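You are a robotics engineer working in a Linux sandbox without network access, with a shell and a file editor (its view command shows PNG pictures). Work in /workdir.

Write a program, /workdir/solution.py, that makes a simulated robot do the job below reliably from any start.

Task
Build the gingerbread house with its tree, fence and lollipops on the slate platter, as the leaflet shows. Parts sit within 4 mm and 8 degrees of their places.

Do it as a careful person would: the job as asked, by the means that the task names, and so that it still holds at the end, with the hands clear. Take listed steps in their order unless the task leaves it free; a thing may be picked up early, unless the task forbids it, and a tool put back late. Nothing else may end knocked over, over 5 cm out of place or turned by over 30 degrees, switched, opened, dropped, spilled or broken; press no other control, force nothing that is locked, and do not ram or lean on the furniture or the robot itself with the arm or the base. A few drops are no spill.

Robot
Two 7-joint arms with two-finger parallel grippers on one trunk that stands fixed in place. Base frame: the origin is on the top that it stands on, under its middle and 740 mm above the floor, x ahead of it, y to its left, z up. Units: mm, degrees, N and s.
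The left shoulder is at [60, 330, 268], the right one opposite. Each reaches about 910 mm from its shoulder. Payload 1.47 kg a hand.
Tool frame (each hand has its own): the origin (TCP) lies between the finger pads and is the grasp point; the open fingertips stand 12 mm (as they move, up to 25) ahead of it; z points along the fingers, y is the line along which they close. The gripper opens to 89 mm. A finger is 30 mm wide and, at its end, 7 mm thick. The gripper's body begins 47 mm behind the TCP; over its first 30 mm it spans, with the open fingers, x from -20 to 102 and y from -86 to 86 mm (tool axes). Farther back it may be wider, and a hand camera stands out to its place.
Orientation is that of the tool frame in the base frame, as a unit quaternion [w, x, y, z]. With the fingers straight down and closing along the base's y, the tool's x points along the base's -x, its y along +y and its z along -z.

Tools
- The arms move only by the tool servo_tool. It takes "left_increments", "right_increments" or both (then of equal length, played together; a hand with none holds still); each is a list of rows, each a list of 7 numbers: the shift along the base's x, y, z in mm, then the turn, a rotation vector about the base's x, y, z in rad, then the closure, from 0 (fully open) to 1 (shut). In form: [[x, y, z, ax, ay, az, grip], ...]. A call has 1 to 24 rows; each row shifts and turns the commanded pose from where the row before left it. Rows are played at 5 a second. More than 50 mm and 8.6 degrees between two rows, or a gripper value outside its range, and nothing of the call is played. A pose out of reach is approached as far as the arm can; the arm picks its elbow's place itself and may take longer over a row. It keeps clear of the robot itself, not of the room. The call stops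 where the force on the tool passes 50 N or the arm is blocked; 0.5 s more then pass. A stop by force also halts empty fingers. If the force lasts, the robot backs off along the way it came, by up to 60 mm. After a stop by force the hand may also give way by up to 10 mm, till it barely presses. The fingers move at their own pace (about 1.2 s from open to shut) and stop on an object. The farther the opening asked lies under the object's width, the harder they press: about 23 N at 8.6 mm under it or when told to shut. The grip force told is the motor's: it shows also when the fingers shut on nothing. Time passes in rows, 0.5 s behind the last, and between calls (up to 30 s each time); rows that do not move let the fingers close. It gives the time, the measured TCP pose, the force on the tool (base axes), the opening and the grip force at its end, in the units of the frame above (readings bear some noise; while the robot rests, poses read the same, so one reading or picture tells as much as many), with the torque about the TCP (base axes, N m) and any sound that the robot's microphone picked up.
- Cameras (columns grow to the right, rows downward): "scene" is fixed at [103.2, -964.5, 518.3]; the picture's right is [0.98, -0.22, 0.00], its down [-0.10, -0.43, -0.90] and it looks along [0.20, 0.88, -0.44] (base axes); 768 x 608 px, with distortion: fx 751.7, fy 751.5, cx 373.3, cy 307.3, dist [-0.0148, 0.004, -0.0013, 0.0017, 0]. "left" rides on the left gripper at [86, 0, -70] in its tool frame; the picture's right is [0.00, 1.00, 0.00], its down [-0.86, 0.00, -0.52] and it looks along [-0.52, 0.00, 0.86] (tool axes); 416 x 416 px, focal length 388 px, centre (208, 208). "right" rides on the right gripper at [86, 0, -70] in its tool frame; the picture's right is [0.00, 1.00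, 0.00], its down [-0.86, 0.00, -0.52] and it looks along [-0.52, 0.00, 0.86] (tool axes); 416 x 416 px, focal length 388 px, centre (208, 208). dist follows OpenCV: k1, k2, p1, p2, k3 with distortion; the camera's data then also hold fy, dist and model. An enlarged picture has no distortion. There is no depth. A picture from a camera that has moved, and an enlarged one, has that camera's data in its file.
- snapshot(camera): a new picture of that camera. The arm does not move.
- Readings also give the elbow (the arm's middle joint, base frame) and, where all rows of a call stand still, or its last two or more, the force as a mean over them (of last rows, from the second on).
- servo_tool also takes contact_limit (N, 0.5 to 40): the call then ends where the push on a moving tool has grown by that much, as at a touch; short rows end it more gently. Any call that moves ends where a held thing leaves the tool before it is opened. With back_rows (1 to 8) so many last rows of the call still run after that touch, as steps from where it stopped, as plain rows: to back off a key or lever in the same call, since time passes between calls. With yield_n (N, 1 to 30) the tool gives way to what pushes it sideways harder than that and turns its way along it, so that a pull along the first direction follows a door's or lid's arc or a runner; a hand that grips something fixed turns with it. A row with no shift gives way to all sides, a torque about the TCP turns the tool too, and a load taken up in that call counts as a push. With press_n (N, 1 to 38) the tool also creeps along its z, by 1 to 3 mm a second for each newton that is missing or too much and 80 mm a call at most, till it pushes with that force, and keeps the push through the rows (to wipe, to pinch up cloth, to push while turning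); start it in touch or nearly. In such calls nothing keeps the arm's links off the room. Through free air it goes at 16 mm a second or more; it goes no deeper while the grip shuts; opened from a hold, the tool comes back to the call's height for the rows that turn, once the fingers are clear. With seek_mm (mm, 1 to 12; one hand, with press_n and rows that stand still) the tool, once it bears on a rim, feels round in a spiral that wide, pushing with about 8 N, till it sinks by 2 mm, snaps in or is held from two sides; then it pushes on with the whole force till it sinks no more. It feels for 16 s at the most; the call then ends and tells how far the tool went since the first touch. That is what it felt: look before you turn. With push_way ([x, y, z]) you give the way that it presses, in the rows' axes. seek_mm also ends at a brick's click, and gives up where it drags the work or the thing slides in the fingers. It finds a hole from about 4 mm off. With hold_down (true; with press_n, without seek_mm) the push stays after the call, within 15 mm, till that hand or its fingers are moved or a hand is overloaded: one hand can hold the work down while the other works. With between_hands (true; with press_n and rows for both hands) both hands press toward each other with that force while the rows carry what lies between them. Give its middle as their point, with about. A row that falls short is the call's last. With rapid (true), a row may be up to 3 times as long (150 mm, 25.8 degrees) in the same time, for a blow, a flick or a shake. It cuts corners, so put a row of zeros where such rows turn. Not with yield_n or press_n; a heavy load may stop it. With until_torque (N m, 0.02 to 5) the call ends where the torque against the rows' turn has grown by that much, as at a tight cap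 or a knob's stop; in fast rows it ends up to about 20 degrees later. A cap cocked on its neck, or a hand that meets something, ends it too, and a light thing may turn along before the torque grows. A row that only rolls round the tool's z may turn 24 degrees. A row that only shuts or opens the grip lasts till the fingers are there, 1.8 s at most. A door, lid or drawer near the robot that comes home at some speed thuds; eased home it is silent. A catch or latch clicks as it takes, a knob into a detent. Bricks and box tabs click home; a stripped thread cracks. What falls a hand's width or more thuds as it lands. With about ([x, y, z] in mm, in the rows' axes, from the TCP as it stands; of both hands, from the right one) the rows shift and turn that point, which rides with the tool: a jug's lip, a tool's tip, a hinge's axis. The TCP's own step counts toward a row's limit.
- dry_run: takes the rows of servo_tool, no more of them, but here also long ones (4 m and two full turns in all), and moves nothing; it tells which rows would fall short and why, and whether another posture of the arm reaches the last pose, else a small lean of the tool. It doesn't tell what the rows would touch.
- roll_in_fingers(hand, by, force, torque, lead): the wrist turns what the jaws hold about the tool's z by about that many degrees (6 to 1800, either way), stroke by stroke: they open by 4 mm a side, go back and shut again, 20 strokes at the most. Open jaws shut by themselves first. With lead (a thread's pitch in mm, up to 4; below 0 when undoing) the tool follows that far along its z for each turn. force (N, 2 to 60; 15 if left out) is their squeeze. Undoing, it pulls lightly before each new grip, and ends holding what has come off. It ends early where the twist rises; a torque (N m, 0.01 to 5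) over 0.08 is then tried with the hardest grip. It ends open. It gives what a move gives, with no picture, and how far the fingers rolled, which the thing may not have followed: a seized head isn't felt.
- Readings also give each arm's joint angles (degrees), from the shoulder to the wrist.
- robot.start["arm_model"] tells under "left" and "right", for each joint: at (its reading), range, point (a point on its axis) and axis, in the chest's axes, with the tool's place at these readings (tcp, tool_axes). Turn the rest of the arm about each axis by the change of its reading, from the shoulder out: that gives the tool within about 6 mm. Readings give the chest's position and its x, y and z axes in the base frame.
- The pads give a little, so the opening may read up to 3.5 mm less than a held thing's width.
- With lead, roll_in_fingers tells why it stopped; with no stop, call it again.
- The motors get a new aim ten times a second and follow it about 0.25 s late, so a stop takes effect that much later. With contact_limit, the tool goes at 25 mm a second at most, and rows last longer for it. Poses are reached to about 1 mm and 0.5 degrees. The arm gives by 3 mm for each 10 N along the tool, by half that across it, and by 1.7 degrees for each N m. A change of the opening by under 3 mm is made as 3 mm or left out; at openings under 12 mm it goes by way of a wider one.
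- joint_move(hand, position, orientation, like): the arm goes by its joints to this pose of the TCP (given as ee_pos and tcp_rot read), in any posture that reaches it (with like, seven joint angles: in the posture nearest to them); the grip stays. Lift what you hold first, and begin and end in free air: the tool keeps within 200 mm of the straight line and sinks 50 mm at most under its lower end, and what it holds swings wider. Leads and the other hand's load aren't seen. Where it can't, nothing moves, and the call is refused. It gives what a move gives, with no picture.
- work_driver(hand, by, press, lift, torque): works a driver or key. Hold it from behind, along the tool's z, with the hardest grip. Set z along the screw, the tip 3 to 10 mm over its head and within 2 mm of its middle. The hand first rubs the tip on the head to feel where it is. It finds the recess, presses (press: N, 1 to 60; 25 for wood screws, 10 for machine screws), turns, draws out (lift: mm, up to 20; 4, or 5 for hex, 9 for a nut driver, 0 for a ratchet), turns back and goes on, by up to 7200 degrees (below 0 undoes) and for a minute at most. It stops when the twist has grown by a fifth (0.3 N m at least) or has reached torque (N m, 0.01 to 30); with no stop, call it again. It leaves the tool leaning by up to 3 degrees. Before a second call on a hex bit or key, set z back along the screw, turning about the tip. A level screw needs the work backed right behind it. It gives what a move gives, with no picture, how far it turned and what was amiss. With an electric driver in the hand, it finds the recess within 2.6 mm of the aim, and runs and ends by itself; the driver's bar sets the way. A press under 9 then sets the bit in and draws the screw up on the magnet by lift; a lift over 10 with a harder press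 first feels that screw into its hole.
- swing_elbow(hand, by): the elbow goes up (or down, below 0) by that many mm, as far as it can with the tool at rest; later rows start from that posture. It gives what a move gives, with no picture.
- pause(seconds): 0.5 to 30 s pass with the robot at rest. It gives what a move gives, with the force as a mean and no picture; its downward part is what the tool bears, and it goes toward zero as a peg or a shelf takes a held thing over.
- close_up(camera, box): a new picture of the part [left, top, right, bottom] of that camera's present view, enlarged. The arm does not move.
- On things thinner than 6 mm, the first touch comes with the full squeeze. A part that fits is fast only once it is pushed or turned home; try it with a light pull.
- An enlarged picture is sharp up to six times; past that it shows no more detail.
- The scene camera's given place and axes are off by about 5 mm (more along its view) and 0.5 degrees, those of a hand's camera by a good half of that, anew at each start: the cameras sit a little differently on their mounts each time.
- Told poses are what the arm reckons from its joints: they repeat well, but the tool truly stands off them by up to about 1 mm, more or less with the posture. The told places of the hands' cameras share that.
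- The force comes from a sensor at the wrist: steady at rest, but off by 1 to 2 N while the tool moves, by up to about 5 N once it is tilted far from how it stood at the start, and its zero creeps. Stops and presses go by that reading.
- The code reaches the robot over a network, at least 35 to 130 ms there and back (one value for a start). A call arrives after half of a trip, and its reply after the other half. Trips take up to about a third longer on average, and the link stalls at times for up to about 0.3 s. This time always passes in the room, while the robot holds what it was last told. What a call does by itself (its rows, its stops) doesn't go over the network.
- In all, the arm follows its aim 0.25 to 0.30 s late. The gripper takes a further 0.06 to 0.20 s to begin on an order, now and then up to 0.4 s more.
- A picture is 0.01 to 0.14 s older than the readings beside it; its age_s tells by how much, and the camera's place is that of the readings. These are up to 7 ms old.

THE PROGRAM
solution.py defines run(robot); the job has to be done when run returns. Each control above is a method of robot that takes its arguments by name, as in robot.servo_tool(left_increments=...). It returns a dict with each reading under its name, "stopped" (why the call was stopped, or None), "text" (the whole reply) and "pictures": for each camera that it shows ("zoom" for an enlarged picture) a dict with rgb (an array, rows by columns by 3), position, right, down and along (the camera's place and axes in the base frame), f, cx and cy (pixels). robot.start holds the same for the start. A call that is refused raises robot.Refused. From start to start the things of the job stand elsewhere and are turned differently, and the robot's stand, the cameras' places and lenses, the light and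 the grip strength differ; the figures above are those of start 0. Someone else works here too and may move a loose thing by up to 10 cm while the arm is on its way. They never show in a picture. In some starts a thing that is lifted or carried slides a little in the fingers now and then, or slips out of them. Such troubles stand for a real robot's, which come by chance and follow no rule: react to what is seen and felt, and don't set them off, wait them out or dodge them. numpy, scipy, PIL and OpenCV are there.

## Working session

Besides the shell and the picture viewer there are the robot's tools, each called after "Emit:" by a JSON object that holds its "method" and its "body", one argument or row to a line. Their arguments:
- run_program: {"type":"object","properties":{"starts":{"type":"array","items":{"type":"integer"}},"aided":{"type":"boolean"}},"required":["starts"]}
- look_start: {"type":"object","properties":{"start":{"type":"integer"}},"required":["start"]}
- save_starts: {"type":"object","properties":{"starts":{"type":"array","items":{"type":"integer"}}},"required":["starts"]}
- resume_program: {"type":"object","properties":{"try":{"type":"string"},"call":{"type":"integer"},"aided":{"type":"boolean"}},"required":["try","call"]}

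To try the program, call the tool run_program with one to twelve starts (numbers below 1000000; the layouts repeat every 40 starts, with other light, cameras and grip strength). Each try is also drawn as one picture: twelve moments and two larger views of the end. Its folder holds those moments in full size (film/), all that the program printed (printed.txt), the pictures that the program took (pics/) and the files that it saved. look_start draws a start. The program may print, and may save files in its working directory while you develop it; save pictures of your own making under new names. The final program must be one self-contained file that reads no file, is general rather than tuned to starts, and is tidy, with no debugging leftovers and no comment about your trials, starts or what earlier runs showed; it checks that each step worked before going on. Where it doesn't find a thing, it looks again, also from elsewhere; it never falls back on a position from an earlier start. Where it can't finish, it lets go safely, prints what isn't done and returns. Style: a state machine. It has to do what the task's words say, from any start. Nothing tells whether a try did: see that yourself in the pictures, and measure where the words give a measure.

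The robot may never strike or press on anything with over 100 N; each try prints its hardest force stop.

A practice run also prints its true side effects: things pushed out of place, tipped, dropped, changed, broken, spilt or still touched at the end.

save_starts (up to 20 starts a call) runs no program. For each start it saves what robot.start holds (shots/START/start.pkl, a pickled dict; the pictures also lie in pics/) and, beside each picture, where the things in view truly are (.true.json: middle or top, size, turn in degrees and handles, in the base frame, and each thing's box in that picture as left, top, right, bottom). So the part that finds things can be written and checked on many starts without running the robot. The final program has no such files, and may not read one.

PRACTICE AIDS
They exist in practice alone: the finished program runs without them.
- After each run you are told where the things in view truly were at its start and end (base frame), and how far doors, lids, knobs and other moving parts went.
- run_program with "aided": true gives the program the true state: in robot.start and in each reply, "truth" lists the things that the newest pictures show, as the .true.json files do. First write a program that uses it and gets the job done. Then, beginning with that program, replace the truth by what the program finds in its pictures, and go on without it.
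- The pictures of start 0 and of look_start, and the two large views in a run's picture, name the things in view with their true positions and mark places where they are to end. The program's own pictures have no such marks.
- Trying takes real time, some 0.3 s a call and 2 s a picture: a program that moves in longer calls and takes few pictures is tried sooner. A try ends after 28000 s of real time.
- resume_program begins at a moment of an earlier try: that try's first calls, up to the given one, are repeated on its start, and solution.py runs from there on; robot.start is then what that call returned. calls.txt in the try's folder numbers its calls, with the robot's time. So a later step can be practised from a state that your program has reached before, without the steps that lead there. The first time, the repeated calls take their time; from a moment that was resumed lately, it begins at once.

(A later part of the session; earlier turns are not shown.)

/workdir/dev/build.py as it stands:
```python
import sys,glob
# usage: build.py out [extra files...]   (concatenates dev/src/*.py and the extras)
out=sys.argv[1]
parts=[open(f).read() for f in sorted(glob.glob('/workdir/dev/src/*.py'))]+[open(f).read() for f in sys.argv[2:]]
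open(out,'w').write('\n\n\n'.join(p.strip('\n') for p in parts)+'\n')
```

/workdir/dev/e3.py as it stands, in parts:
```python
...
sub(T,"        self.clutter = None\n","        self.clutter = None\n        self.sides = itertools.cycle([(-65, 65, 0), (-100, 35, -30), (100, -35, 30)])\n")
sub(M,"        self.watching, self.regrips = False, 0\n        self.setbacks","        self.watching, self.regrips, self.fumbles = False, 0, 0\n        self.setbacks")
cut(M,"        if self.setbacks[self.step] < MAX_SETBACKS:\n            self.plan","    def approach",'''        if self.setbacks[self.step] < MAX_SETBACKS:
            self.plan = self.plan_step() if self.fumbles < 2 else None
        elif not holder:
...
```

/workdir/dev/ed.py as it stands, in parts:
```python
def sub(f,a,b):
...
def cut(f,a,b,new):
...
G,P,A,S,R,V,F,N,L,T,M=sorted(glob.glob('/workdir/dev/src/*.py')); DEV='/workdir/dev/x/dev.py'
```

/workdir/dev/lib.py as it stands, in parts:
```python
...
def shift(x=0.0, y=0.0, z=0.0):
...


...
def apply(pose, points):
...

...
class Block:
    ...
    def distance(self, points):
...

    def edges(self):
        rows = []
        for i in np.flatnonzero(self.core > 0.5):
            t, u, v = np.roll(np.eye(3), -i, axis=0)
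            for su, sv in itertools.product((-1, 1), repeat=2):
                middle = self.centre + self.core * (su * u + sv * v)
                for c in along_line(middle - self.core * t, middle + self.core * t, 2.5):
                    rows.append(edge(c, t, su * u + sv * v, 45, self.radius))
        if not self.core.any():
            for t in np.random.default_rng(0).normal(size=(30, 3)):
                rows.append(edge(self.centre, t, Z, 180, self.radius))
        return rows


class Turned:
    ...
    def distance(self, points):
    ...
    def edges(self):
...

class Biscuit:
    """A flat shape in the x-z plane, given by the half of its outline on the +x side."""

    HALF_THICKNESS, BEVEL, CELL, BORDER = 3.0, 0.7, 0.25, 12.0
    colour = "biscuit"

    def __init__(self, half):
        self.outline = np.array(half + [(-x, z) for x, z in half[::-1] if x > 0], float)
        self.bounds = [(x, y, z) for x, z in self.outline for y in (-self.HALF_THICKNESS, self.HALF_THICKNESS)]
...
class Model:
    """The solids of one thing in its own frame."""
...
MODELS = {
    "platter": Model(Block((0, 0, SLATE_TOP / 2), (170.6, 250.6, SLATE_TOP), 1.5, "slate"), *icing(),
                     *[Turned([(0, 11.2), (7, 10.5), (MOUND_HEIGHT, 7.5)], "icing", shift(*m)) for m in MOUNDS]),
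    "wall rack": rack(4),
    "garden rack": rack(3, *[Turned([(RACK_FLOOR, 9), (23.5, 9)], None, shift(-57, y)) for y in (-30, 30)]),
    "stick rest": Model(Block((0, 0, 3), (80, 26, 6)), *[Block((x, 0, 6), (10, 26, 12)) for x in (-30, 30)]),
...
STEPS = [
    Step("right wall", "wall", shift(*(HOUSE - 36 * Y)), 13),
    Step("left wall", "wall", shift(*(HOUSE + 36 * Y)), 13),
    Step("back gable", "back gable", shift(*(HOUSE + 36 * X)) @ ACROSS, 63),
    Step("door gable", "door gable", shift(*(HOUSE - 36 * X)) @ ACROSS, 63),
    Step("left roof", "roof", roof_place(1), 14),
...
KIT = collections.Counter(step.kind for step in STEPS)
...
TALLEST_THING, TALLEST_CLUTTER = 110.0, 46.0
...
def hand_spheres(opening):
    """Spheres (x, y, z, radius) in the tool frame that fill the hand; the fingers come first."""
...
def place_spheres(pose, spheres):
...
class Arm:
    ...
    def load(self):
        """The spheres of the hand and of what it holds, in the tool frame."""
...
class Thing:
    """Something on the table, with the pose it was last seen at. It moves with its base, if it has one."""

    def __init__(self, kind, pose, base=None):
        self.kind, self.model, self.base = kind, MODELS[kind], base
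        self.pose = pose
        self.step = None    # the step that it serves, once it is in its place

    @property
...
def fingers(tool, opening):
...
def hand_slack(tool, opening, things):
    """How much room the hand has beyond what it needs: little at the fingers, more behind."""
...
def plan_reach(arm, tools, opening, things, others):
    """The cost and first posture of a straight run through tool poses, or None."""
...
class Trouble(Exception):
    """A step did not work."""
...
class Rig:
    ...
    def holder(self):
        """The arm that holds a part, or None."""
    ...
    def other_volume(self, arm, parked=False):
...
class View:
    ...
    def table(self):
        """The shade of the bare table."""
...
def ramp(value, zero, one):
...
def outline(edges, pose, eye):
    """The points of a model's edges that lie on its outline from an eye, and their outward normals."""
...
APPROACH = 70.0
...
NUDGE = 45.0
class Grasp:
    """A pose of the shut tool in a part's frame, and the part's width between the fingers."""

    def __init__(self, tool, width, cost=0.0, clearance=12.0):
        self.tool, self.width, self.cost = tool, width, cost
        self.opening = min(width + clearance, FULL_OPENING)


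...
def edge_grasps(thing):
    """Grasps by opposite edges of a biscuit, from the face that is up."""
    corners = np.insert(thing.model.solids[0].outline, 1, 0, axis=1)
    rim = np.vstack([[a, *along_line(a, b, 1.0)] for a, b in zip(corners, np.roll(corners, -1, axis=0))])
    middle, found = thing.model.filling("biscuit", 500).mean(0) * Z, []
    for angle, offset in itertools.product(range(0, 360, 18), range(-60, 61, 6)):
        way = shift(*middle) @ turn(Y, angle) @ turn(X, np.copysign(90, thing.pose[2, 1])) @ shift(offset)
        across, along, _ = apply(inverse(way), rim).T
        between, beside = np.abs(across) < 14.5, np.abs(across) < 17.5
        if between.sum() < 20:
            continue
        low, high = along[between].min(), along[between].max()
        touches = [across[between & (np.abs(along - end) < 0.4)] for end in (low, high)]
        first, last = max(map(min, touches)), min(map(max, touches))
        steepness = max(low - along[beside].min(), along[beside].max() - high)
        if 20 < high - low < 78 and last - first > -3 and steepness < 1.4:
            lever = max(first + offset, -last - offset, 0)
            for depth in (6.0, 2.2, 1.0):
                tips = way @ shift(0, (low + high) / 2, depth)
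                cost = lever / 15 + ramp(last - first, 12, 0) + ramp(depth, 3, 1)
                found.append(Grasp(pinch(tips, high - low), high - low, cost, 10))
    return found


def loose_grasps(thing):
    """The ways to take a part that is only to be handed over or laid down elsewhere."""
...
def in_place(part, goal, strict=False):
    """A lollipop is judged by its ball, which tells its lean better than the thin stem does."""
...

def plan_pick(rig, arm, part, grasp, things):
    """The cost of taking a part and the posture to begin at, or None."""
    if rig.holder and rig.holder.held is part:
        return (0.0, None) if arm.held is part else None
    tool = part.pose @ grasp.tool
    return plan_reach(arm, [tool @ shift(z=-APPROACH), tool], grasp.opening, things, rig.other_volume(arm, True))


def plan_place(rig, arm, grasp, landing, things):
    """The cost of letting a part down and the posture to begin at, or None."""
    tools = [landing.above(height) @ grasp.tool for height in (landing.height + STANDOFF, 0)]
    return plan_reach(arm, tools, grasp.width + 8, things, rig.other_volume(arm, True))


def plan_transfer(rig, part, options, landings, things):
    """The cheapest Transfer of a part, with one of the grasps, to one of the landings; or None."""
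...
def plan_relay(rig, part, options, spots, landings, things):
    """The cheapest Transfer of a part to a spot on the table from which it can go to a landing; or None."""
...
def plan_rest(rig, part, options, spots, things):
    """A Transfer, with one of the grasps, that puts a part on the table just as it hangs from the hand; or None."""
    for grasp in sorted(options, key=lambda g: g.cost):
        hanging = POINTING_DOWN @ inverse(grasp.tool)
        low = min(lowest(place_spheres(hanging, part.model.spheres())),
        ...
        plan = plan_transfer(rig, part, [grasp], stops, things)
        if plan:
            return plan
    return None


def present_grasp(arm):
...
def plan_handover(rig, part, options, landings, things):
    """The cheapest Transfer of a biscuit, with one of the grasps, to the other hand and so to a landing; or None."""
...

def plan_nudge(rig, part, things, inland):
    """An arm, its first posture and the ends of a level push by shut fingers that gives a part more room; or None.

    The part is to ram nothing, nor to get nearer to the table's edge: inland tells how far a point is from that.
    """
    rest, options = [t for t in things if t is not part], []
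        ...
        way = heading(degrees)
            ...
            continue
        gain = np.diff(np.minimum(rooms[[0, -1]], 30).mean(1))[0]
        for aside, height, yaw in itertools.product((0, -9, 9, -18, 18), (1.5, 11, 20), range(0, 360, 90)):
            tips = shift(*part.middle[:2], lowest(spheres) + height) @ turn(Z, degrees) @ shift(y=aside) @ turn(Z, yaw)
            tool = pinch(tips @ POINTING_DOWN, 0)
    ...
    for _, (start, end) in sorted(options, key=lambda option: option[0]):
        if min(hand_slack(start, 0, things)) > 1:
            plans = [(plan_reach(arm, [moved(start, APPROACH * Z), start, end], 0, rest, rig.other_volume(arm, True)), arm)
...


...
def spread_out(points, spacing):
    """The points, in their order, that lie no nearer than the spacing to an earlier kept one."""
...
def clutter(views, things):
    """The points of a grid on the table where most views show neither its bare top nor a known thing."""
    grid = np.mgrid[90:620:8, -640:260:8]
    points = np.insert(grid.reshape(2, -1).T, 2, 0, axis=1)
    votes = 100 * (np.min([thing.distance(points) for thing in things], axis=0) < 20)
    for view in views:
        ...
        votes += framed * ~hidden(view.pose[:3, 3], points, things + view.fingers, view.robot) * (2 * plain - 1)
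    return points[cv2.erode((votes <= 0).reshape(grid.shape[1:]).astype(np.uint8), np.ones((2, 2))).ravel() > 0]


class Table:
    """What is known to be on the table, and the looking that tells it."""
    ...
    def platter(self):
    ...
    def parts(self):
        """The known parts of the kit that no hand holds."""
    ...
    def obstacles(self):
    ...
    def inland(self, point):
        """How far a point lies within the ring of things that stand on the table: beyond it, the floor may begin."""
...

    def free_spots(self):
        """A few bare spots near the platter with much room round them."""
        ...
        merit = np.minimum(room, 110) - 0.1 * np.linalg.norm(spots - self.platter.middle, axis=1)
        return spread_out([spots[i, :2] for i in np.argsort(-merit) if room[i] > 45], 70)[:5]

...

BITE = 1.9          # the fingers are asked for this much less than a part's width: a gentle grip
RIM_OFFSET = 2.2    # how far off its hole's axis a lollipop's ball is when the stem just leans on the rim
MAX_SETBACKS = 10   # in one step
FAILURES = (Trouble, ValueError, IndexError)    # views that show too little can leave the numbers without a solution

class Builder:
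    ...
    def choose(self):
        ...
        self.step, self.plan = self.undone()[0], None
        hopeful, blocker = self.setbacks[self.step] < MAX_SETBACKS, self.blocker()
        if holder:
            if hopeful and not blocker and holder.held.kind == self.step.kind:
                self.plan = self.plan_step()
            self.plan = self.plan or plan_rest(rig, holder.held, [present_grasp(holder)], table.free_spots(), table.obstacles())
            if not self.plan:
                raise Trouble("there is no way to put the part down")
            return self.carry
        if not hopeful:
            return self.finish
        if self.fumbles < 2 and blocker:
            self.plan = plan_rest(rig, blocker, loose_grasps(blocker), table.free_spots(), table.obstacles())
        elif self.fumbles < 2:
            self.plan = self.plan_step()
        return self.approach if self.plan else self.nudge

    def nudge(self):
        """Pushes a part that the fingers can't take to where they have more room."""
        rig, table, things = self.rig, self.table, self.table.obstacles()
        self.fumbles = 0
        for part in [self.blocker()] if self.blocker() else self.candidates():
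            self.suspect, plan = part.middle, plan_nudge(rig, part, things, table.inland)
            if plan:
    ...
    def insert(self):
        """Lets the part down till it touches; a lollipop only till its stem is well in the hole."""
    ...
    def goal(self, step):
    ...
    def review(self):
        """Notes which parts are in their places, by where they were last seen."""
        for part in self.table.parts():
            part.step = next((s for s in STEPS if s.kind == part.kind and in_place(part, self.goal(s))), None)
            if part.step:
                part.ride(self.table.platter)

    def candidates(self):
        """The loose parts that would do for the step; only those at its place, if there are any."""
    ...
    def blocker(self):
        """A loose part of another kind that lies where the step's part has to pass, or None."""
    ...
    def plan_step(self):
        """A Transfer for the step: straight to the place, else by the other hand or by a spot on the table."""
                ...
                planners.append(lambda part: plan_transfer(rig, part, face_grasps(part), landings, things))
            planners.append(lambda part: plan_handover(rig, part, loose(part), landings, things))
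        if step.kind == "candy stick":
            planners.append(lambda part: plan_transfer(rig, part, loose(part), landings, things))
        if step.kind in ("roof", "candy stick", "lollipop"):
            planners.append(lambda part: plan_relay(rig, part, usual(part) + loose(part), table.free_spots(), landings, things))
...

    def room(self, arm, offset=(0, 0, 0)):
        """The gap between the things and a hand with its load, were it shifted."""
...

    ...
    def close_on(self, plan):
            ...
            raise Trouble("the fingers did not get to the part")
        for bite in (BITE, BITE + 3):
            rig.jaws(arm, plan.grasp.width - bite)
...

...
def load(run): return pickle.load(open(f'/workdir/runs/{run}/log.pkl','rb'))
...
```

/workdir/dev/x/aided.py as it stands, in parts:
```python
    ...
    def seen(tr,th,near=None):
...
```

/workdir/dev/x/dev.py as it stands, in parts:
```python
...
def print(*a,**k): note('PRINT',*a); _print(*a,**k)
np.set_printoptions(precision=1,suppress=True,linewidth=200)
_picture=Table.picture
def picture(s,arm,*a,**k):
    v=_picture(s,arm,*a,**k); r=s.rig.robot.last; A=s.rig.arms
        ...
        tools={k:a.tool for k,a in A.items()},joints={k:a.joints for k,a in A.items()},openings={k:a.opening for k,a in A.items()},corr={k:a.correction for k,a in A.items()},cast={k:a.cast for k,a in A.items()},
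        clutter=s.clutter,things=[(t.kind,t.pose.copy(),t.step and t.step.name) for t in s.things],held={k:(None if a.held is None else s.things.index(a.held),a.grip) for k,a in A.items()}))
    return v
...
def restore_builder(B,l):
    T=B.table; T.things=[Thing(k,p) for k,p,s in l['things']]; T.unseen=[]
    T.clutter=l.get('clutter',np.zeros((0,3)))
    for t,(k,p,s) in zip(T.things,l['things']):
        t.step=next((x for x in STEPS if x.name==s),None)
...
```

View /workdir/dev/m1.png

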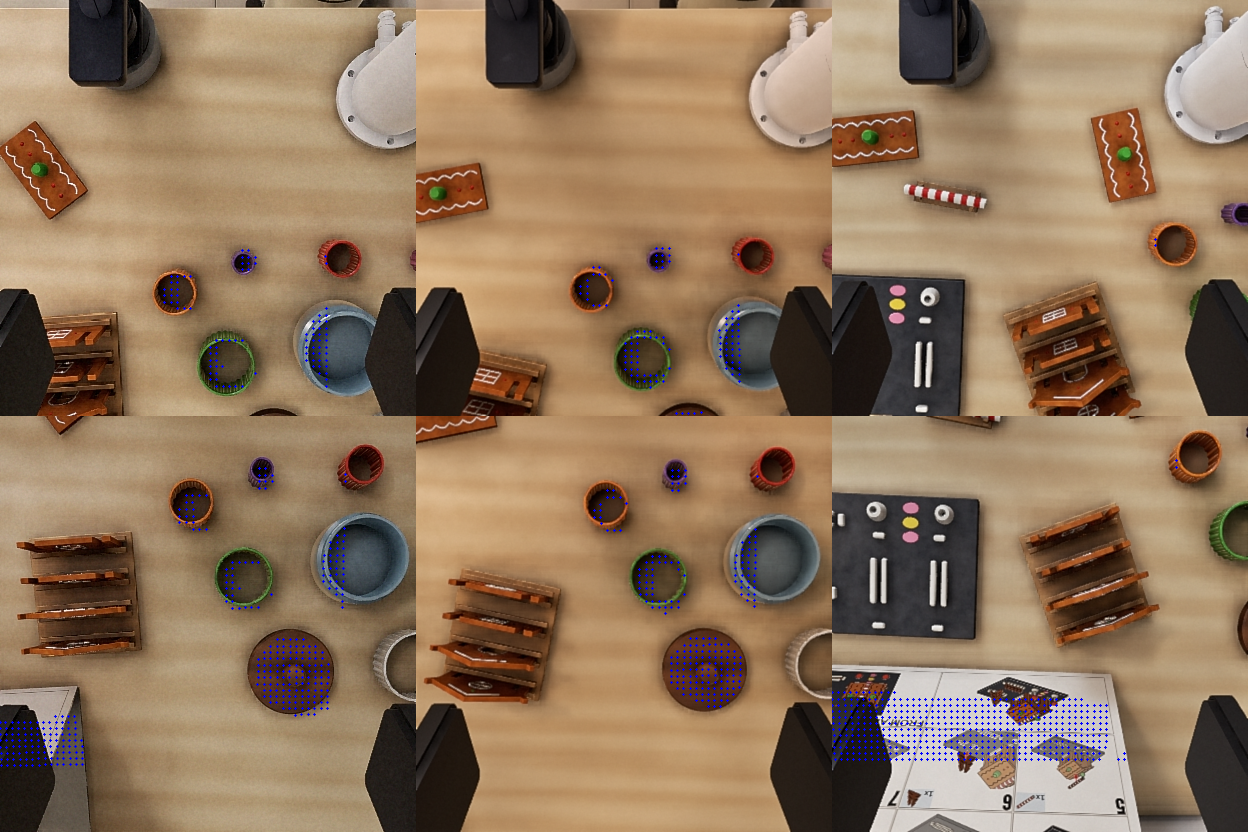

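```bash
cd /workdir/dev; cat > t53.py <<'E'
from t31 import *
import sys
D=load(sys.argv[1]); prev=None
for i,l in enumerate(D['log']):
    for t in l['truth'] or []:
        if sys.argv[2] in t['name']:
            if prev is None or np.abs(np.array(t['centre'])-prev).max()>2: print('last',last if prev is not None else '', 'now',i,l['call'],l['name'],t['centre'],t.get('size')); prev=np.array(t['centre'])
            last=l['call']
E
python3 t53.py 044_start21 "orange biscuit cutter"; python3 t16.py 044_start21 212 236 left | grep -v "pause\|snapshot\|dry_run" | cut -c1-150
```

```text
last  now 0 4 survey  [295.0, 70.0, 16.0] [51.0, 50.0, 32.0]
last 210 now 48 222 hand_over left wall [348.0, 139.0, 16.0] [51.0, 50.0, 32.0]
212 servo_tool left 486.1 [266.0, -12.6, 23.0] z [-0.01, -0.01, -1.0] y [-0.13, -0.99, 0.01] F [0.1, 0.0, 1.0] 54.7 2.6 None []
213 servo_tool left 487.3 [265.8, -11.9, 52.5] z [-0.01, -0.01, -1.0] y [-0.13, -0.99, 0.01] F [0.1, 0.4, 0.1] 54.7 2.9 None []
215 servo_tool left 491.3 [354.2, 103.5, 77.8] z [0.25, -0.7, -0.67] y [-0.0, -0.69, 0.73] F [0.2, 0.5, -0.4] 54.7 2.1 None []
216 servo_tool right 492.7 [300.6, -519.7, 400.5] z [0.0, -0.0, -1.0] y [-0.18, -0.98, 0.0] F [0.3, -0.4, -0.1] 18.0 0.1 None []
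217 joint_move it found no way there; nothing moved
218 joint_move right 495.6 [339.3, -51.5, 231.1] z [0.02, 0.91, -0.42] y [-0.99, -0.03, -0.11] F [-0.3, -0.6, 0.3] 18.0 0.0 None []
219 joint_move right 497.6 [287.6, 6.5, 128.0] z [0.25, 0.71, -0.66] y [-0.25, 0.71, 0.66] F [-0.1, -0.8, 0.0] 18.0 0.0 None []
224 servo_tool right 502.2 [289.8, 15.0, 116.4] z [0.25, 0.7, -0.67] y [-0.25, 0.71, 0.65] F [-0.2, -0.6, 0.3] 18.0 0.1 None []
225 servo_tool right 505.6 [303.6, 54.0, 79.7] z [0.25, 0.7, -0.67] y [-0.25, 0.71, 0.66] F [-0.2, -0.8, 0.2] 18.0 0.0 None []
226 servo_tool right 506.8 [304.2, 54.1, 80.4] z [0.25, 0.71, -0.66] y [-0.25, 0.71, 0.66] F [-0.3, -0.6, 0.4] 5.9 6.0 None []
227 servo_tool left 508.0 [354.6, 103.2, 78.3] z [0.25, -0.7, -0.67] y [-0.0, -0.69, 0.73] F [0.2, 0.6, -0.2] 63.5 0.0 None []
228 servo_tool left 509.9 [337.2, 152.3, 125.2] z [0.25, -0.7, -0.67] y [-0.0, -0.69, 0.73] F [0.0, 0.5, 0.0] 63.5 0.1 None []
229 joint_move left 512.5 [359.9, 380.0, 400.5] z [0.0, 0.0, -1.0] y [-0.18, -0.98, -0.0] F [0.2, 0.1, 0.4] 63.5 0.1 None []
231 servo_tool right 518.5 [344.5, -125.0, 91.5] z [-0.13, 0.64, -0.76] y [-0.88, -0.43, -0.21] F [0.2, -0.4, -0.3] 5.6 5.1 None []
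232 servo_tool right 523.0 [442.9, -224.8, 103.4] z [-0.26, -0.02, -0.97] y [0.08, -1.0, -0.0] F [0.0, -0.6, -0.3] 5.6 5.4 None []
235 joint_move left 528.1 [434.3, -62.1, 194.3] z [-0.09, -0.48, -0.87] y [0.98, -0.17, -0.0] F [0.1, 0.5, 0.4] 63.5 0.0 None []
```

```bash
cd /workdir/dev; cat src/06_view.py; grep -n "clutter\|TALLEST\|unseen\|\.floor" src/*.py | cut -c1-170; sed -n '/^def plan_view/,/^def [a-z]/p' src/0*.py
```

```text
# ----------------------------------------------------------------------------- views

PICTURE_SIZE = 416
FOCAL_LENGTH = 388.0
TABLE_TINT = (0.2, 0.36)


def camera_pose(picture):
    axes = np.column_stack([picture["right"], picture["down"], picture["along"]])
    return frame(Rotation.from_matrix(axes).as_matrix(), picture["position"])


def aiming(target, distance, azimuth, elevation):
    """The tool pose whose camera looks at a target, heading along azimuth and down by elevation."""
    looking_ahead = frame(np.column_stack([Y, Z, X]))
    camera = shift(*target) @ turn(Z, azimuth) @ turn(Y, elevation) @ shift(-distance) @ looking_ahead
    return camera @ inverse(CAMERA_MOUNT)


class View:
    """A picture, the pose of its camera and the parts of the robot that may hide things in it."""

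    def __init__(self, picture, arm, arms):
        self.rgb = cv2.GaussianBlur(picture["rgb"].astype(np.float32), (0, 0), 0.5)
        self.f, self.centre = picture["f"], np.array([picture["cx"], picture["cy"]]) - 0.5
        self.arm = arm
        self.robot = np.vstack([a.volume(hand_spheres(a.opening)[FINGER_SPHERES:]) for a in arms])
        self.fingers = [finger for a in arms for finger in fingers(a.tool, a.opening)]
        self.told = camera_pose(picture)
        self.pose = self.told @ arm.correction

    def shades(self):
        return shades(self.rgb, self.arm.cast)

    def table(self):
        """The shade of the bare table."""
        return np.array([np.median(self.shades[0, ::4, ::4]), *TABLE_TINT])

    def project(self, points):
        p = apply(inverse(self.pose), points)
        return self.centre + self.f * p[..., :2] / np.maximum(p[..., 2:], 1.0)

    def colours(self, points):
        """The picture's colours at points, given in rows and columns."""
        return cv2.remap(self.rgb, self.project(points).astype(np.float32), None, cv2.INTER_LINEAR,
                         borderMode=cv2.BORDER_REPLICATE)

    def frames(self, pixels, border=3):
        return ((pixels > border) & (pixels < PICTURE_SIZE - 1 - border)).all(-1)


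def strikes(origins, ways, lengths, things):
    """Which rays run into one of the things."""
    struck = np.zeros(len(origins), bool)
    for thing in things:
        p, d = apply(inverse(thing.pose), origins), ways @ thing.pose[:3, :3]
        ends = (np.array([thing.model.low, thing.model.high])[:, None] - p) / np.where(np.abs(d) < 1e-6, 1e-6, d)
        first, last = np.maximum(ends.min(0).max(1), 1.0), np.minimum(ends.max(0).min(1), lengths)
        rays = np.flatnonzero((first < last) & ~struck)
        if len(rays):
            t = np.linspace(first[rays], last[rays], min(int((last - first)[rays].max() / 2.5) + 3, 40))
            struck[rays] = (thing.model.distance(p[rays] + t[..., None] * d[rays]) < -0.45).any(0)
    return struck


def hidden(eye, points, things, robot):
    """Which points the things or the robot's spheres hide from an eye."""
    ways, lengths = unit(eye - points), np.linalg.norm(eye - points, axis=1)
    robot = robot[np.linalg.norm(robot[:, :3] - eye, axis=1) > robot[:, 3] + 5]
    offsets = robot[:, :3] - points[:, None]
    along = np.clip(dot(offsets, ways[:, None]), 0, lengths[:, None])
    behind = (np.linalg.norm(offsets - along[..., None] * ways[:, None], axis=-1) < robot[:, 3]).any(1)
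    return behind | strikes(points, ways, lengths, things)


def plan_view(arm, points, options, things, others, screens):
    """The cost and posture of the (cost, tool pose) option that best shows the points past the screening spheres."""
    load, best = arm.load(), (np.inf, None)
    for cost, tool in sorted(options, key=lambda option: option[0]):
        if cost >= best[0]:
            break
        hand = place_spheres(tool, load)
        if min(room_gap(hand, things).min(), sphere_gap(hand, others), lowest(hand) - arm.floor + 32) < TRAVEL_MARGIN:
            continue
        eye = (tool @ CAMERA_MOUNT)[:3, 3]
        cost += 6 * hidden(eye, points, things, np.vstack([hand, screens])).mean()
        postures = arm.postures(tool)[::3] if cost < best[0] else []
        if len(postures):
            costs = cost + 0.3 * arm.reluctance(postures) + np.abs(postures - arm.joints).sum(1) / 600
            postures, costs = postures[np.argsort(costs)[:30]], np.sort(costs)[:30]
            free = np.flatnonzero(arm_gap(arm, postures, load, things, others) > 10)
            if len(free) and costs[free[0]] < best[0] - 0.05 and plan_route(arm, postures[free[0]], things, others):
                best = costs[free[0]], postures[free[0]]
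    return best


src/03_arm.py:4:TALLEST_THING, TALLEST_CLUTTER = 110.0, 46.0
src/03_arm.py:74:        self.floor = TALLEST_THING + 20    # the hand travels over this height, where it can
src/04_scene.py:124:                 TRAVEL_MARGIN + 0.3 * (lowest(hand) - arm.floor)]
src/04_scene.py:204:        heights = np.maximum(TRAVEL_MARGIN - lowest(spheres), arm.floor - lowest(spheres[:, FINGER_SPHERES + 8:HAND_SPHERES]))
src/06_view.py:85:        if min(room_gap(hand, things).min(), sphere_gap(hand, others), lowest(hand) - arm.floor + 32) < TRAVEL_MARGIN:
src/10_stock.py:23:def clutter(views, things):
src/10_stock.py:43:        self.unseen = [Thing("leaflet", shift(420, y) @ turn(Y, LEAFLET_LEAN)) for y in (-100, -400)]
src/10_stock.py:44:        self.clutter = None
src/10_stock.py:60:        return [thing for thing in self.things if thing not in held] + self.unseen
src/10_stock.py:179:                      + [np.linalg.norm(spots - point, axis=1) - 15 for point in self.clutter], axis=0)
src/11_machine.py:38:        if table.unseen and table.seek(views, [leaflet_pattern()], behind):
src/11_machine.py:39:            table.unseen = []
src/11_machine.py:46:        table.clutter = clutter(views, table.things)
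src/11_machine.py:50:            arm.floor = TALLEST_CLUTTER + 20
def plan_view(arm, points, options, things, others, screens):
    """The cost and posture of the (cost, tool pose) option that best shows the points past the screening spheres."""
    load, best = arm.load(), (np.inf, None)
    for cost, tool in sorted(options, key=lambda option: option[0]):
        if cost >= best[0]:
            break
        hand = place_spheres(tool, load)
        if min(room_gap(hand, things).min(), sphere_gap(hand, others), lowest(hand) - arm.floor + 32) < TRAVEL_MARGIN:
            continue
        eye = (tool @ CAMERA_MOUNT)[:3, 3]
        cost += 6 * hidden(eye, points, things, np.vstack([hand, screens])).mean()
        postures = arm.postures(tool)[::3] if cost < best[0] else []
        if len(postures):
            costs = cost + 0.3 * arm.reluctance(postures) + np.abs(postures - arm.joints).sum(1) / 600
            postures, costs = postures[np.argsort(costs)[:30]], np.sort(costs)[:30]
            free = np.flatnonzero(arm_gap(arm, postures, load, things, others) > 10)
            if len(free) and costs[free[0]] < best[0] - 0.05 and plan_route(arm, postures[free[0]], things, others):
                best = costs[free[0]], postures[free[0]]
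    return best


# ----------------------------------------------------------------------------- fitting models to views


def ramp(value, zero, one):
```

```bash
cd /workdir/dev; grep -n "flat_distance\|\.field\|\.CELL" src/*.py | cut -c1-120; cat > t54.py <<'E'
from t31 import *
import glob,os
ims=[]
for p in sorted(glob.glob('/workdir/runs/04[34]_*/log.pkl')+glob.glob('/workdir/runs/03[679]_*/log.pkl')):
    run=p.split('/')[-2]; D=load(run)
    l=next((l for l in D['log'] if l.get('clutter') is not None),None)
    if l is None: continue
    C=l['clutter'].astype(float); ds=sorted((round(Thing(k,q).distance(C).min()),k) for k,q,s in l['things'] if k in KIT or k in('platter','wall rack','garden rack'))
    print(run,len(C),ds[:3])
    im=np.full((150,230,3),255,np.uint8)
    for x,y,_ in C: cv2.circle(im,(int((300-y)/4.2),int((640-x)/4.2)),1,(255,0,0),-1)
    for k,q,s in l['things']:
        t=Thing(k,q)
        if t.model.edges:
            for x,y,_ in apply(q,np.vstack(list(t.model.edges.values()))[:,:3]): im[np.clip(int((640-x)/4.2),0,149),np.clip(int((300-y)/4.2),0,229)]=0
    cv2.putText(im,run[2:],(2,145),0,0.35,(0,0,255)); im[0]=im[:,0]=128; ims.append(im)
while len(ims)%5: ims.append(ims[0]*0)
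cv2.imwrite('m1.png',np.vstack([np.hstack(ims[i:i+5]) for i in range(0,len(ims),5)]))
E
python3 t54.py | cut -c1-110
```

```text
src/02_parts.py:83:        columns, rows = np.round((self.high - self.low) / self.CELL).astype(int) + 1
src/02_parts.py:85:        cv2.fillPoly(inside, [np.round((self.outline - self.low) / self.CELL).astype(np.int32)], 1)
src/02_parts.py:86:        self.field = self.CELL * (cv2.distanceTransform(1 - inside, cv2.DIST_L2, 5)
src/02_parts.py:89:    def flat_distance(self, xz):
src/02_parts.py:91:        cell = ((near - self.low) / self.CELL + 0.5).astype(int)
src/02_parts.py:93:        return self.field[cell[..., 1], cell[..., 0]] + np.hypot(beyond[..., 0], beyond[..., 1])
src/02_parts.py:96:        flat = self.flat_distance(points[..., ::2])
src/08_find.py:155:        cells = PICTURE_SIZE // self.CELL
src/08_find.py:156:        pixels = (np.mgrid[:cells, :cells].T.reshape(-1, 2) + 0.5) * self.CELL - 0.5
036_start16 1885 [(59, 'garden rack'), (82, 'pointed tree'), (90, 'fence')]
036_start2 2499 [(72, 'garden rack'), (85, 'lollipop'), (106, 'fence')]
036_start22 653 [(20, 'roof'), (25, 'garden rack'), (27, 'platter')]
036_start29 2420 [(31, 'wall rack'), (46, 'door gable'), (50, 'platter')]
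037_start0 1762 [(21, 'lollipop'), (62, 'wall rack'), (76, 'back gable')]
037_start1 1717 [(34, 'lollipop'), (74, 'wall rack'), (77, 'garden rack')]
037_start4 1781 [(32, 'lollipop'), (54, 'wall rack'), (71, 'lollipop')]
039_start10 509 [(60, 'garden rack'), (71, 'roof'), (72, 'platter')]
039_start19 2516 [(48, 'garden rack'), (62, 'roof'), (71, 'wall rack')]
039_start2 2502 [(72, 'garden rack'), (86, 'lollipop'), (106, 'fence')]
039_start3 1761 [(33, 'garden rack'), (63, 'platter'), (68, 'fence')]
039_start6 1713 [(34, 'garden rack'), (73, 'pointed tree'), (79, 'lollipop')]
039_start8 2608 [(54, 'lollipop'), (56, 'platter'), (58, 'wall rack')]
043_start12 511 [(48, 'wall rack'), (66, 'wall'), (85, 'wall')]
043_start18 565 [(38, 'wall rack'), (57, 'wall'), (81, 'wall')]
043_start19 2516 [(48, 'garden rack'), (62, 'roof'), (70, 'wall rack')]
043_start20 1635 [(78, 'wall rack'), (80, 'roof'), (82, 'lollipop')]
043_start26 2434 [(73, 'garden rack'), (78, 'lollipop'), (89, 'roof')]
043_start5 1736 [(29, 'lollipop'), (61, 'lollipop'), (77, 'garden rack')]
043_start7 1865 [(27, 'lollipop'), (42, 'lollipop'), (66, 'platter')]
043_start9 2433 [(53, 'garden rack'), (54, 'lollipop'), (56, 'wall rack')]
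044_start11 2602 [(53, 'roof'), (59, 'garden rack'), (79, 'platter')]
044_start13 2042 [(55, 'garden rack'), (67, 'wall rack'), (75, 'pointed tree')]
044_start14 599 [(60, 'wall rack'), (76, 'platter'), (76, 'wall')]
044_start15 2024 [(42, 'garden rack'), (53, 'lollipop'), (58, 'roof')]
044_start17 1636 [(53, 'garden rack'), (65, 'wall rack'), (67, 'pointed tree')]
044_start21 525 [(74, 'garden rack'), (88, 'pointed tree'), (89, 'platter')]
```

View /workdir/dev/m1.png

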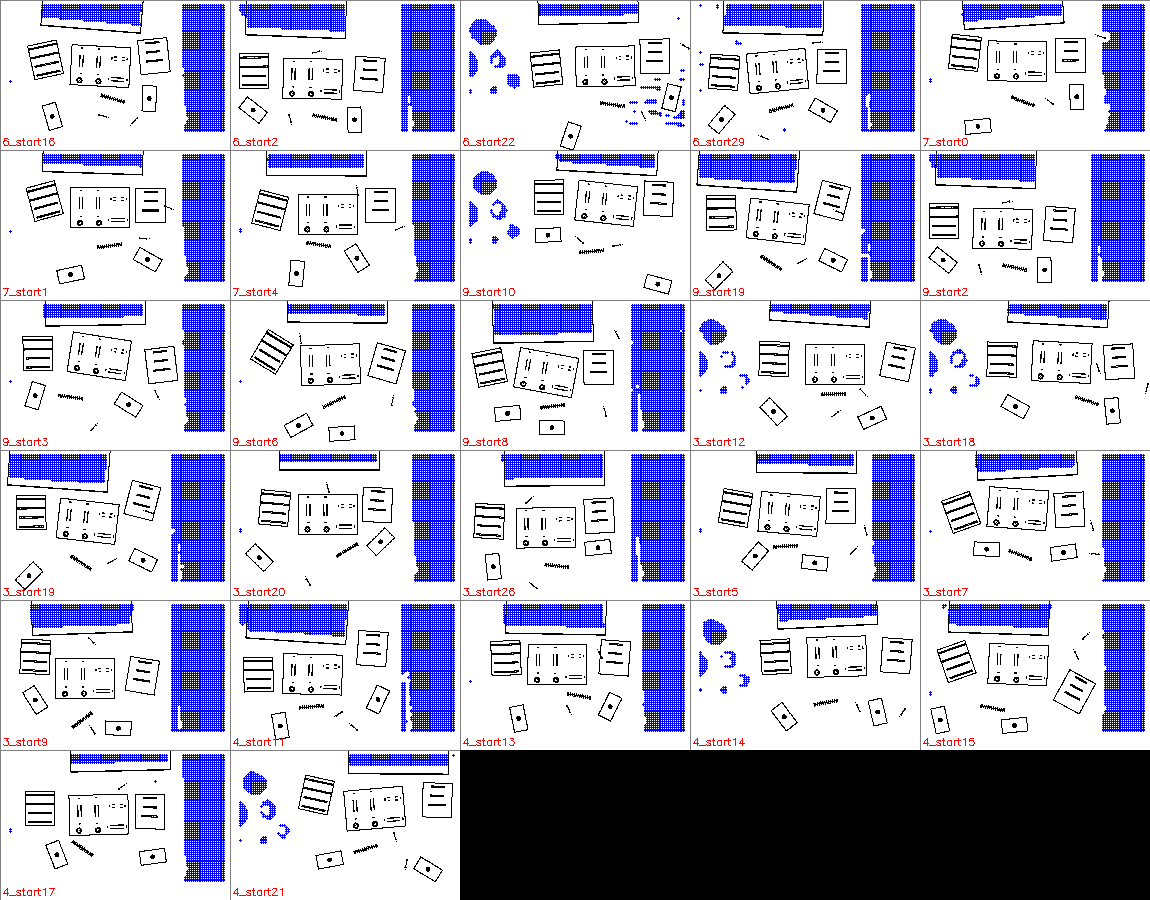

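```bash
cd /workdir/dev; rm -rf src_bak7; cp -r src src_bak7; cat > e1.py <<'E'
from ed import *
cut(P,'class Biscuit:','    def edges(self):\n        corners = np.insert(self.outline','''class Footprint:
    """The marked cells of a plane grid."""

    def __init__(self, marked, low, cell):
        self.low, self.high, self.cell = low, low + cell * (np.array(marked.shape[::-1]) - 1), cell
        self.field = cell * (cv2.distanceTransform(1 - marked, cv2.DIST_L2, 5) - cv2.distanceTransform(marked, cv2.DIST_L2, 5))

    def distance(self, points, over, border=0.0):
        """From the prism on the cells and a border round them, for points that lie so far over its nearer face."""
        near = np.clip(points, self.low, self.high)
        cell = ((near - self.low) / self.cell + 0.5).astype(int)
        flat = self.field[cell[..., 1], cell[..., 0]] + np.hypot(*np.moveaxis(points - near, -1, 0)) - border
        return np.hypot(np.maximum(flat, 0), np.maximum(over, 0)) + np.minimum(np.maximum(flat, over), 0)


class Clutter:
    """Unknown things that stand on a footprint on the table."""

    HEIGHT, colour = 46.0, None

    def __init__(self, footprint):
        self.footprint, self.bounds = footprint, [(*footprint.low, 0), (*footprint.high, self.HEIGHT)]

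    def distance(self, points):
        return self.footprint.distance(points[..., :2], points[..., 2] - self.HEIGHT, 12)


class Biscuit:
    """A flat shape in the x-z plane, given by the half of its outline on the +x side."""

    HALF_THICKNESS, BEVEL, CELL, BORDER = 3.0, 0.7, 0.25, 12.0
    colour = "biscuit"

    def __init__(self, half):
        self.outline = np.array(half + [(-x, z) for x, z in half[::-1] if x > 0], float)
        self.bounds = [(x, y, z) for x, z in self.outline for y in (-self.HALF_THICKNESS, self.HALF_THICKNESS)]
        low = self.outline.min(0) - self.BORDER
        columns, rows = np.round((self.outline.max(0) + self.BORDER - low) / self.CELL).astype(int) + 1
        inside = np.zeros((rows, columns), np.uint8)
        cv2.fillPoly(inside, [np.round((self.outline - low) / self.CELL).astype(np.int32)], 1)
        self.footprint = Footprint(inside, low, self.CELL)

    def distance(self, points):
        return self.footprint.distance(points[..., ::2], np.abs(points[..., 1]) - self.HALF_THICKNESS)

''')
sub(A,'TALLEST_THING, TALLEST_CLUTTER = 110.0, 46.0','TALLEST_THING = 110.0')
sub(S,'''    def __init__(self, kind, pose, base=None):
        self.kind, self.model, self.base = kind, MODELS[kind], base
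        self.pose = pose
        self.step = None    # the step that it serves, once it is in its place
''','''    def __init__(self, kind, pose, base=None, model=None):
        self.kind, self.model, self.base = kind, model or MODELS[kind], base
        self.pose = pose
        self.step = None    # the step that it serves, once it is in its place
        self.fumbles = 0    # how often a hand went for it in vain where it is now
''')
sub(T,'''    """The points of a grid on the table where most views show neither its bare top nor a known thing."""
    grid = np.mgrid[90:620:8, -640:260:8]
    points = np.insert(grid.reshape(2, -1).T, 2, 0, axis=1)
''','''    """A thing that stands wherever most views show neither the bare table nor a known thing."""
    grid = np.mgrid[90:620:8, -640:340:8].T
    points = np.insert(grid.reshape(-1, 2), 2, 0, axis=1)
''')
sub(T,'''    return points[cv2.erode((votes <= 0).reshape(grid.shape[1:]).astype(np.uint8), np.ones((2, 2))).ravel() > 0]
''','''    marked = cv2.erode((votes <= 0).reshape(grid.shape[:2]).astype(np.uint8), np.ones((2, 2)))
    return Thing("clutter", np.eye(4), model=Model(Clutter(Footprint(marked, grid[0, 0], 8))))
''')
sub(T,'        self.clutter = None\n','        self.clutter = []\n')
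sub(T,'if thing not in held] + self.unseen','if thing not in held] + self.unseen + self.clutter')
cut(T,'    def free_spots(self):','        return spread_out([spots[i','''    def free_spots(self, near):
        """A few bare spots near a point with much room round them."""
        spots = np.array([(*spot, 15) for spot in itertools.product(range(150, 560, 15), range(-580, 200, 15))
                          if self.inland(spot) > 40])
        room = np.min([thing.distance(spots) for thing in self.obstacles()], axis=0)
        merit = np.minimum(room, 110) - 0.1 * np.linalg.norm(spots - near, axis=1)
''')
sub(M,'table.clutter = clutter(views, table.things)','table.clutter = [clutter(views, table.things)]')
sub(M,'TALLEST_CLUTTER + 20','Clutter.HEIGHT + 20')
E
python3 e1.py; grep -n "free_spots\|fumbles" src/*.py | cut -c1-170; cat ed.py
```

```text
src/04_scene.py:11:        self.fumbles = 0    # how often a hand went for it in vain where it is now
src/10_stock.py:175:    def free_spots(self, near):
src/11_machine.py:16:        self.watching, self.regrips, self.fumbles = False, 0, 0
src/11_machine.py:63:            self.plan = self.plan or plan_rest(rig, holder.held, [present_grasp(holder)], table.free_spots(), table.obstacles())
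src/11_machine.py:69:        if self.fumbles < 2 and blocker:
src/11_machine.py:70:            self.plan = plan_rest(rig, blocker, loose_grasps(blocker), table.free_spots(), table.obstacles())
src/11_machine.py:71:        elif self.fumbles < 2:
src/11_machine.py:78:        self.fumbles = 0
src/11_machine.py:109:        self.fumbles += 1
src/11_machine.py:119:        self.watching, self.regrips, self.fumbles = False, 0, 0
src/11_machine.py:336:            planners.append(lambda part: plan_relay(rig, part, usual(part) + loose(part), table.free_spots(), landings, things))
def sub(f,a,b):
    s=open(f).read(); assert s.count(a)==1,(f,a,s.count(a)); open(f,'w').write(s.replace(a,b))
def cut(f,a,b,new):
    s=open(f).read(); i=s.index(a); j=s.index(b,i) if b else len(s); open(f,'w').write(s[:i]+new+s[j:])
import glob
G,P,A,S,R,V,F,N,L,T,M=sorted(glob.glob('/workdir/dev/src/*.py')); DEV='/workdir/dev/x/dev.py'
```

```bash
cd /workdir/dev; awk '$1>=258 && $1<=293' ../runs/044_start15/notes.txt | sed 's/  */ /g' | cut -c1-170; cat > e2.py <<'E'
from ed import *
sub(L,'''    """A pose of the shut tool in a part's frame, and the part's width between the fingers."""

    def __init__(self, tool, width, cost=0.0, clearance=12.0):
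        self.tool, self.width, self.cost = tool, width, cost
''','''    """A pose of the shut tool in a part's frame, the part's width between the fingers and how much less they are asked for."""

    def __init__(self, tool, width, cost=0.0, clearance=12.0, bite=1.9):
        self.tool, self.width, self.cost, self.bite = tool, width, cost, bite
''')
sub(L,'high - low, cost, 10))','high - low, cost, 10, 3.4))')
sub(M,'''BITE = 1.9          # the fingers are asked for this much less than a part's width: a gentle grip\n''','')
sub(M,'for bite in (BITE, BITE + 3):','for bite in (plan.grasp.bite, plan.grasp.bite + 3):')
cut(L,'def plan_pick(','def plan_place(','''def plan_pick(rig, arm, part, grasp, things):
    """The cost of taking a part and the posture to begin at, or None. After two fumbles, a nudge is due."""
    if rig.holder and rig.holder.held is part:
        return (0.0, None) if arm.held is part else None
    tool, known = part.pose @ grasp.tool, [thing for thing in things if thing.kind != "clutter"]
    reach = part.fumbles % 3 < 2 and plan_reach(arm, [tool @ shift(z=-APPROACH), tool], grasp.opening, known,
                                                rig.other_volume(arm, True))
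    if not reach:
        return None
    hand = place_spheres(tool, hand_spheres(grasp.opening))
    room = min((thing.distance(hand[:, :3]) - hand[:, 3]).min() for thing in things if thing is not part)
    return reach[0] + (0.4 + 2 * part.fumbles) * ramp(room, 6, 0) + 3 * ramp(room, 0, -12), reach[1]


''')
sub(L,'''def plan_nudge(rig, part, things, inland):''','''def plan_nudge(rig, part, things, inland, former):''')
sub(L,'''    The part is to ram nothing, nor to get nearer to the table's edge: inland tells how far a point is from that.
''','''    The part is to ram nothing, nor to get nearer to the table's edge (inland tells how far a point is from that),
    and should not return to its former places.
''')
sub(L,'''        gain = np.diff(np.minimum(rooms[[0, -1]], 30).mean(1))[0]
''','''        gain = np.diff(np.minimum(rooms[[0, -1]], 30).mean(1))[0]
        gain -= sum(8 * ramp(np.linalg.norm(part.middle + NUDGE * way - place), 35, 15) for place in former)
''')
sub(L,'if min(hand_slack(start, 0, things)) > 1:','if min(hand_slack(start, 0, things)) > 1 + part.fumbles / 2:')
sub(M,'''        self.watching, self.regrips, self.fumbles = False, 0, 0
        self.setbacks''','''        self.watching, self.regrips = False, 0
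        self.fumbled = []    # where parts lay when a hand went for them, since one was last carried off
        self.setbacks''')
cut(M,'''        hopeful, blocker = self.setbacks''','''            if plan:
                arm, posture''','''        hopeful, blocker = self.setbacks[self.step] < MAX_SETBACKS, self.blocker()
        for part in table.parts():
            part.fumbles = sum(np.linalg.norm(part.middle - place) < 12 for place in self.fumbled)
        if holder:
            if hopeful and not blocker and holder.held.kind == self.step.kind:
                self.plan = self.plan_step()
            self.plan = self.plan or self.plan_aside(holder.held, [present_grasp(holder)])
            if not self.plan:
                raise Trouble("there is no way to put the part down")
            return self.carry
        if not hopeful:
            return self.finish
        self.plan = self.plan_aside(blocker, loose_grasps(blocker)) if blocker else self.plan_step()
        return self.approach if self.plan else self.nudge

    def nudge(self):
        """Pushes a part that the fingers can't take to where they have more room."""
        rig, table, things = self.rig, self.table, self.table.obstacles()
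        for part in [self.blocker()] if self.blocker() else self.candidates():
            self.suspect, plan = part.middle, plan_nudge(rig, part, things, table.inland, self.fumbled)
            self.fumbled.append(part.middle)
''')
sub(M,'        self.fumbles += 1\n','        self.fumbled.append(self.plan.part.middle)\n')
sub(M,'self.watching, self.regrips, self.fumbles = False, 0, 0','self.watching, self.regrips, self.fumbled = False, 0, []')
sub(M,'''            planners.append(lambda part: plan_handover(rig, part, loose(part), landings, things))
''','''            planners.append(lambda part: plan_handover(rig, part, loose(part), landings, things))
            if step.kind != "roof" and not rig.holder:
                planners.append(lambda part: self.plan_aside(part, edge_grasps(part)))
''')
sub(M,'''            planners.append(lambda part: plan_relay(rig, part, usual(part) + loose(part), table.free_spots(), landings, things))
''','''            spots = table.free_spots(table.platter.middle)
            planners.append(lambda part: plan_relay(rig, part, usual(part) + loose(part), spots, landings, things))
''')
sub(M,'''    def room(self, arm, offset''','''    def plan_aside(self, part, options):
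        """A Transfer, with one of the grasps, to a bare spot that both arms reach."""
        return plan_rest(self.rig, part, options, self.table.free_spots(MIDWAY), self.table.obstacles())

    def room(self, arm, offset''')
sub(M,'MAX_SETBACKS = 10   # in one step\n','MIDWAY = (280, -20, 0)\nMAX_SETBACKS = 14   # in one step\n')
cut(M,'''        """Notes which parts are in their places''','''            if part.step:
                part.ride''','''        """Notes which parts are in their places, by where they were last seen. A near miss is first tried anew."""
        for part in self.table.parts():
            strict = part.step is None and part.kind != "lollipop" and self.setbacks[self.step] < 3
            part.step = next((s for s in STEPS if s.kind == part.kind and in_place(part, self.goal(s), strict)), None)
''')
# dev
sub(DEV,'clutter=s.clutter,','clutter=clutter_points(s),')
sub(DEV,"    T.clutter=l.get('clutter',np.zeros((0,3)))\n","    T.clutter=clutter_from(l.get('clutter'))\n")
sub(DEV,"_picture=Table.picture\n","""def clutter_points(T):
    if not T.clutter: return None
    f=T.clutter[0].model.solids[0].footprint
    return np.insert(f.low+f.cell*np.argwhere(f.field<0)[:,::-1],2,0,axis=1)
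def clutter_from(pts):
    if pts is None: return []
    m=np.zeros((123,67),np.uint8); c=np.round((pts[:,:2]-(90,-640))/8).astype(int); m[c[:,1],c[:,0]]=1
    return [Thing('clutter',np.eye(4),model=Model(Clutter(Footprint(m,np.array([90,-640]),8))))]
_picture=Table.picture
""")
E
python3 e2.py; cat mk.sh; cat x/lib*.py 2>/dev/null | head -20; tail -15 lib.py
```

```text
 258 490 low carry n 22 fall mean 60 max 89 astray 60
 263 496 fit#32 [61, 62] P m0.83/359 [0.2 0.3] | roof m0.79/225 [0.4 1.1 2.4] [ 1.8 -0.9 0.9] 
 268 501 fit#33 [63, 64] P m0.84/395 [-0.3 -0.1] | roof m0.85/198 [-0.6 -0.3 0.6] [-1.9 -0.8 -1.1] 
 273 505 fit#34 [65, 66] P m0.90/408 [-0. 0.1] | roof m0.80/199 [ 0.3 -0.2 -0.2] [-0.3 0.1 -0.4] 
 278 512 fit#35 [67, 68] P m0.89/409 [0. 0.1] | roof m0.76/171 [-0.3 0. 0.2] [-0.3 -2.3 -0.4] 
 278 512 insert open 16.1 squeeze 4.5 misfit 0.3 2.2 cpu 0
 284 518 fit#36 [69, 70] P m0.90/435 [-0.5 0.1] | roof m0.86/260 [ 2.8 -0.5 1. ] [-1.2 -1. 0.4] 
 289 528 fit#37 [69, 70, 71] P m0.88/851 [0.4 0. ] | roof m0.87/349 [ 0.4 -0. -0.1] [-0. 0.3 -0. ] 
 292 536 fit#38 [69, 70, 71, 72] P m0.89/1067 [0. 0.2] | roof m0.80/455 [ 0.1 0.1 -0.1] [-0.1 0.1 -0. ] 
 292 536 check misfit 3.6 1.0 cpu 3
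 292 536 PRINT left roof: the part does not sit right
cd /workdir; python3 dev/build.py dev/lib.py dev/x/truth.py dev/x/viz.py; python3 dev/build.py solution.py dev/x/dev.py $@; python3 -m py_compile solution.py && python3 -m pyflakes solution.py 2>/dev/null | head
            p,n=open_outline(view,t,c,things)
            if not len(p): continue
            o,s,px=edge_offsets(view,c,p,n,1.5)
            for q,oo,ss in zip(view.project(p),o,s):
                col=(0,255,0) if ss>0.2 and abs(oo)<0.5+0.6*px else (0,200,255) if ss>0.2 else (255,0,255)
                cv2.circle(im,tuple(np.round(((q+0.5)*scale-0.5)*16).astype(int)),16,col,-1,cv2.LINE_AA,4)
    cv2.putText(im,label,(3,14),0,0.5,(255,255,0),1)
    return im
def sheet(ims,c,f='/workdir/dev/m1.png'):
    ims=list(ims)
    while len(ims)%c: ims.append(np.zeros_like(ims[0]))
    cv2.imwrite(f,np.vstack([np.hstack(ims[i:i+c]) for i in range(0,len(ims),c)]))
def err(a,b):
    d=inverse(a)@b
    return np.concatenate([d[:3,3],np.degrees(Rotation.from_matrix(d[:3,:3]).as_rotvec())])
```

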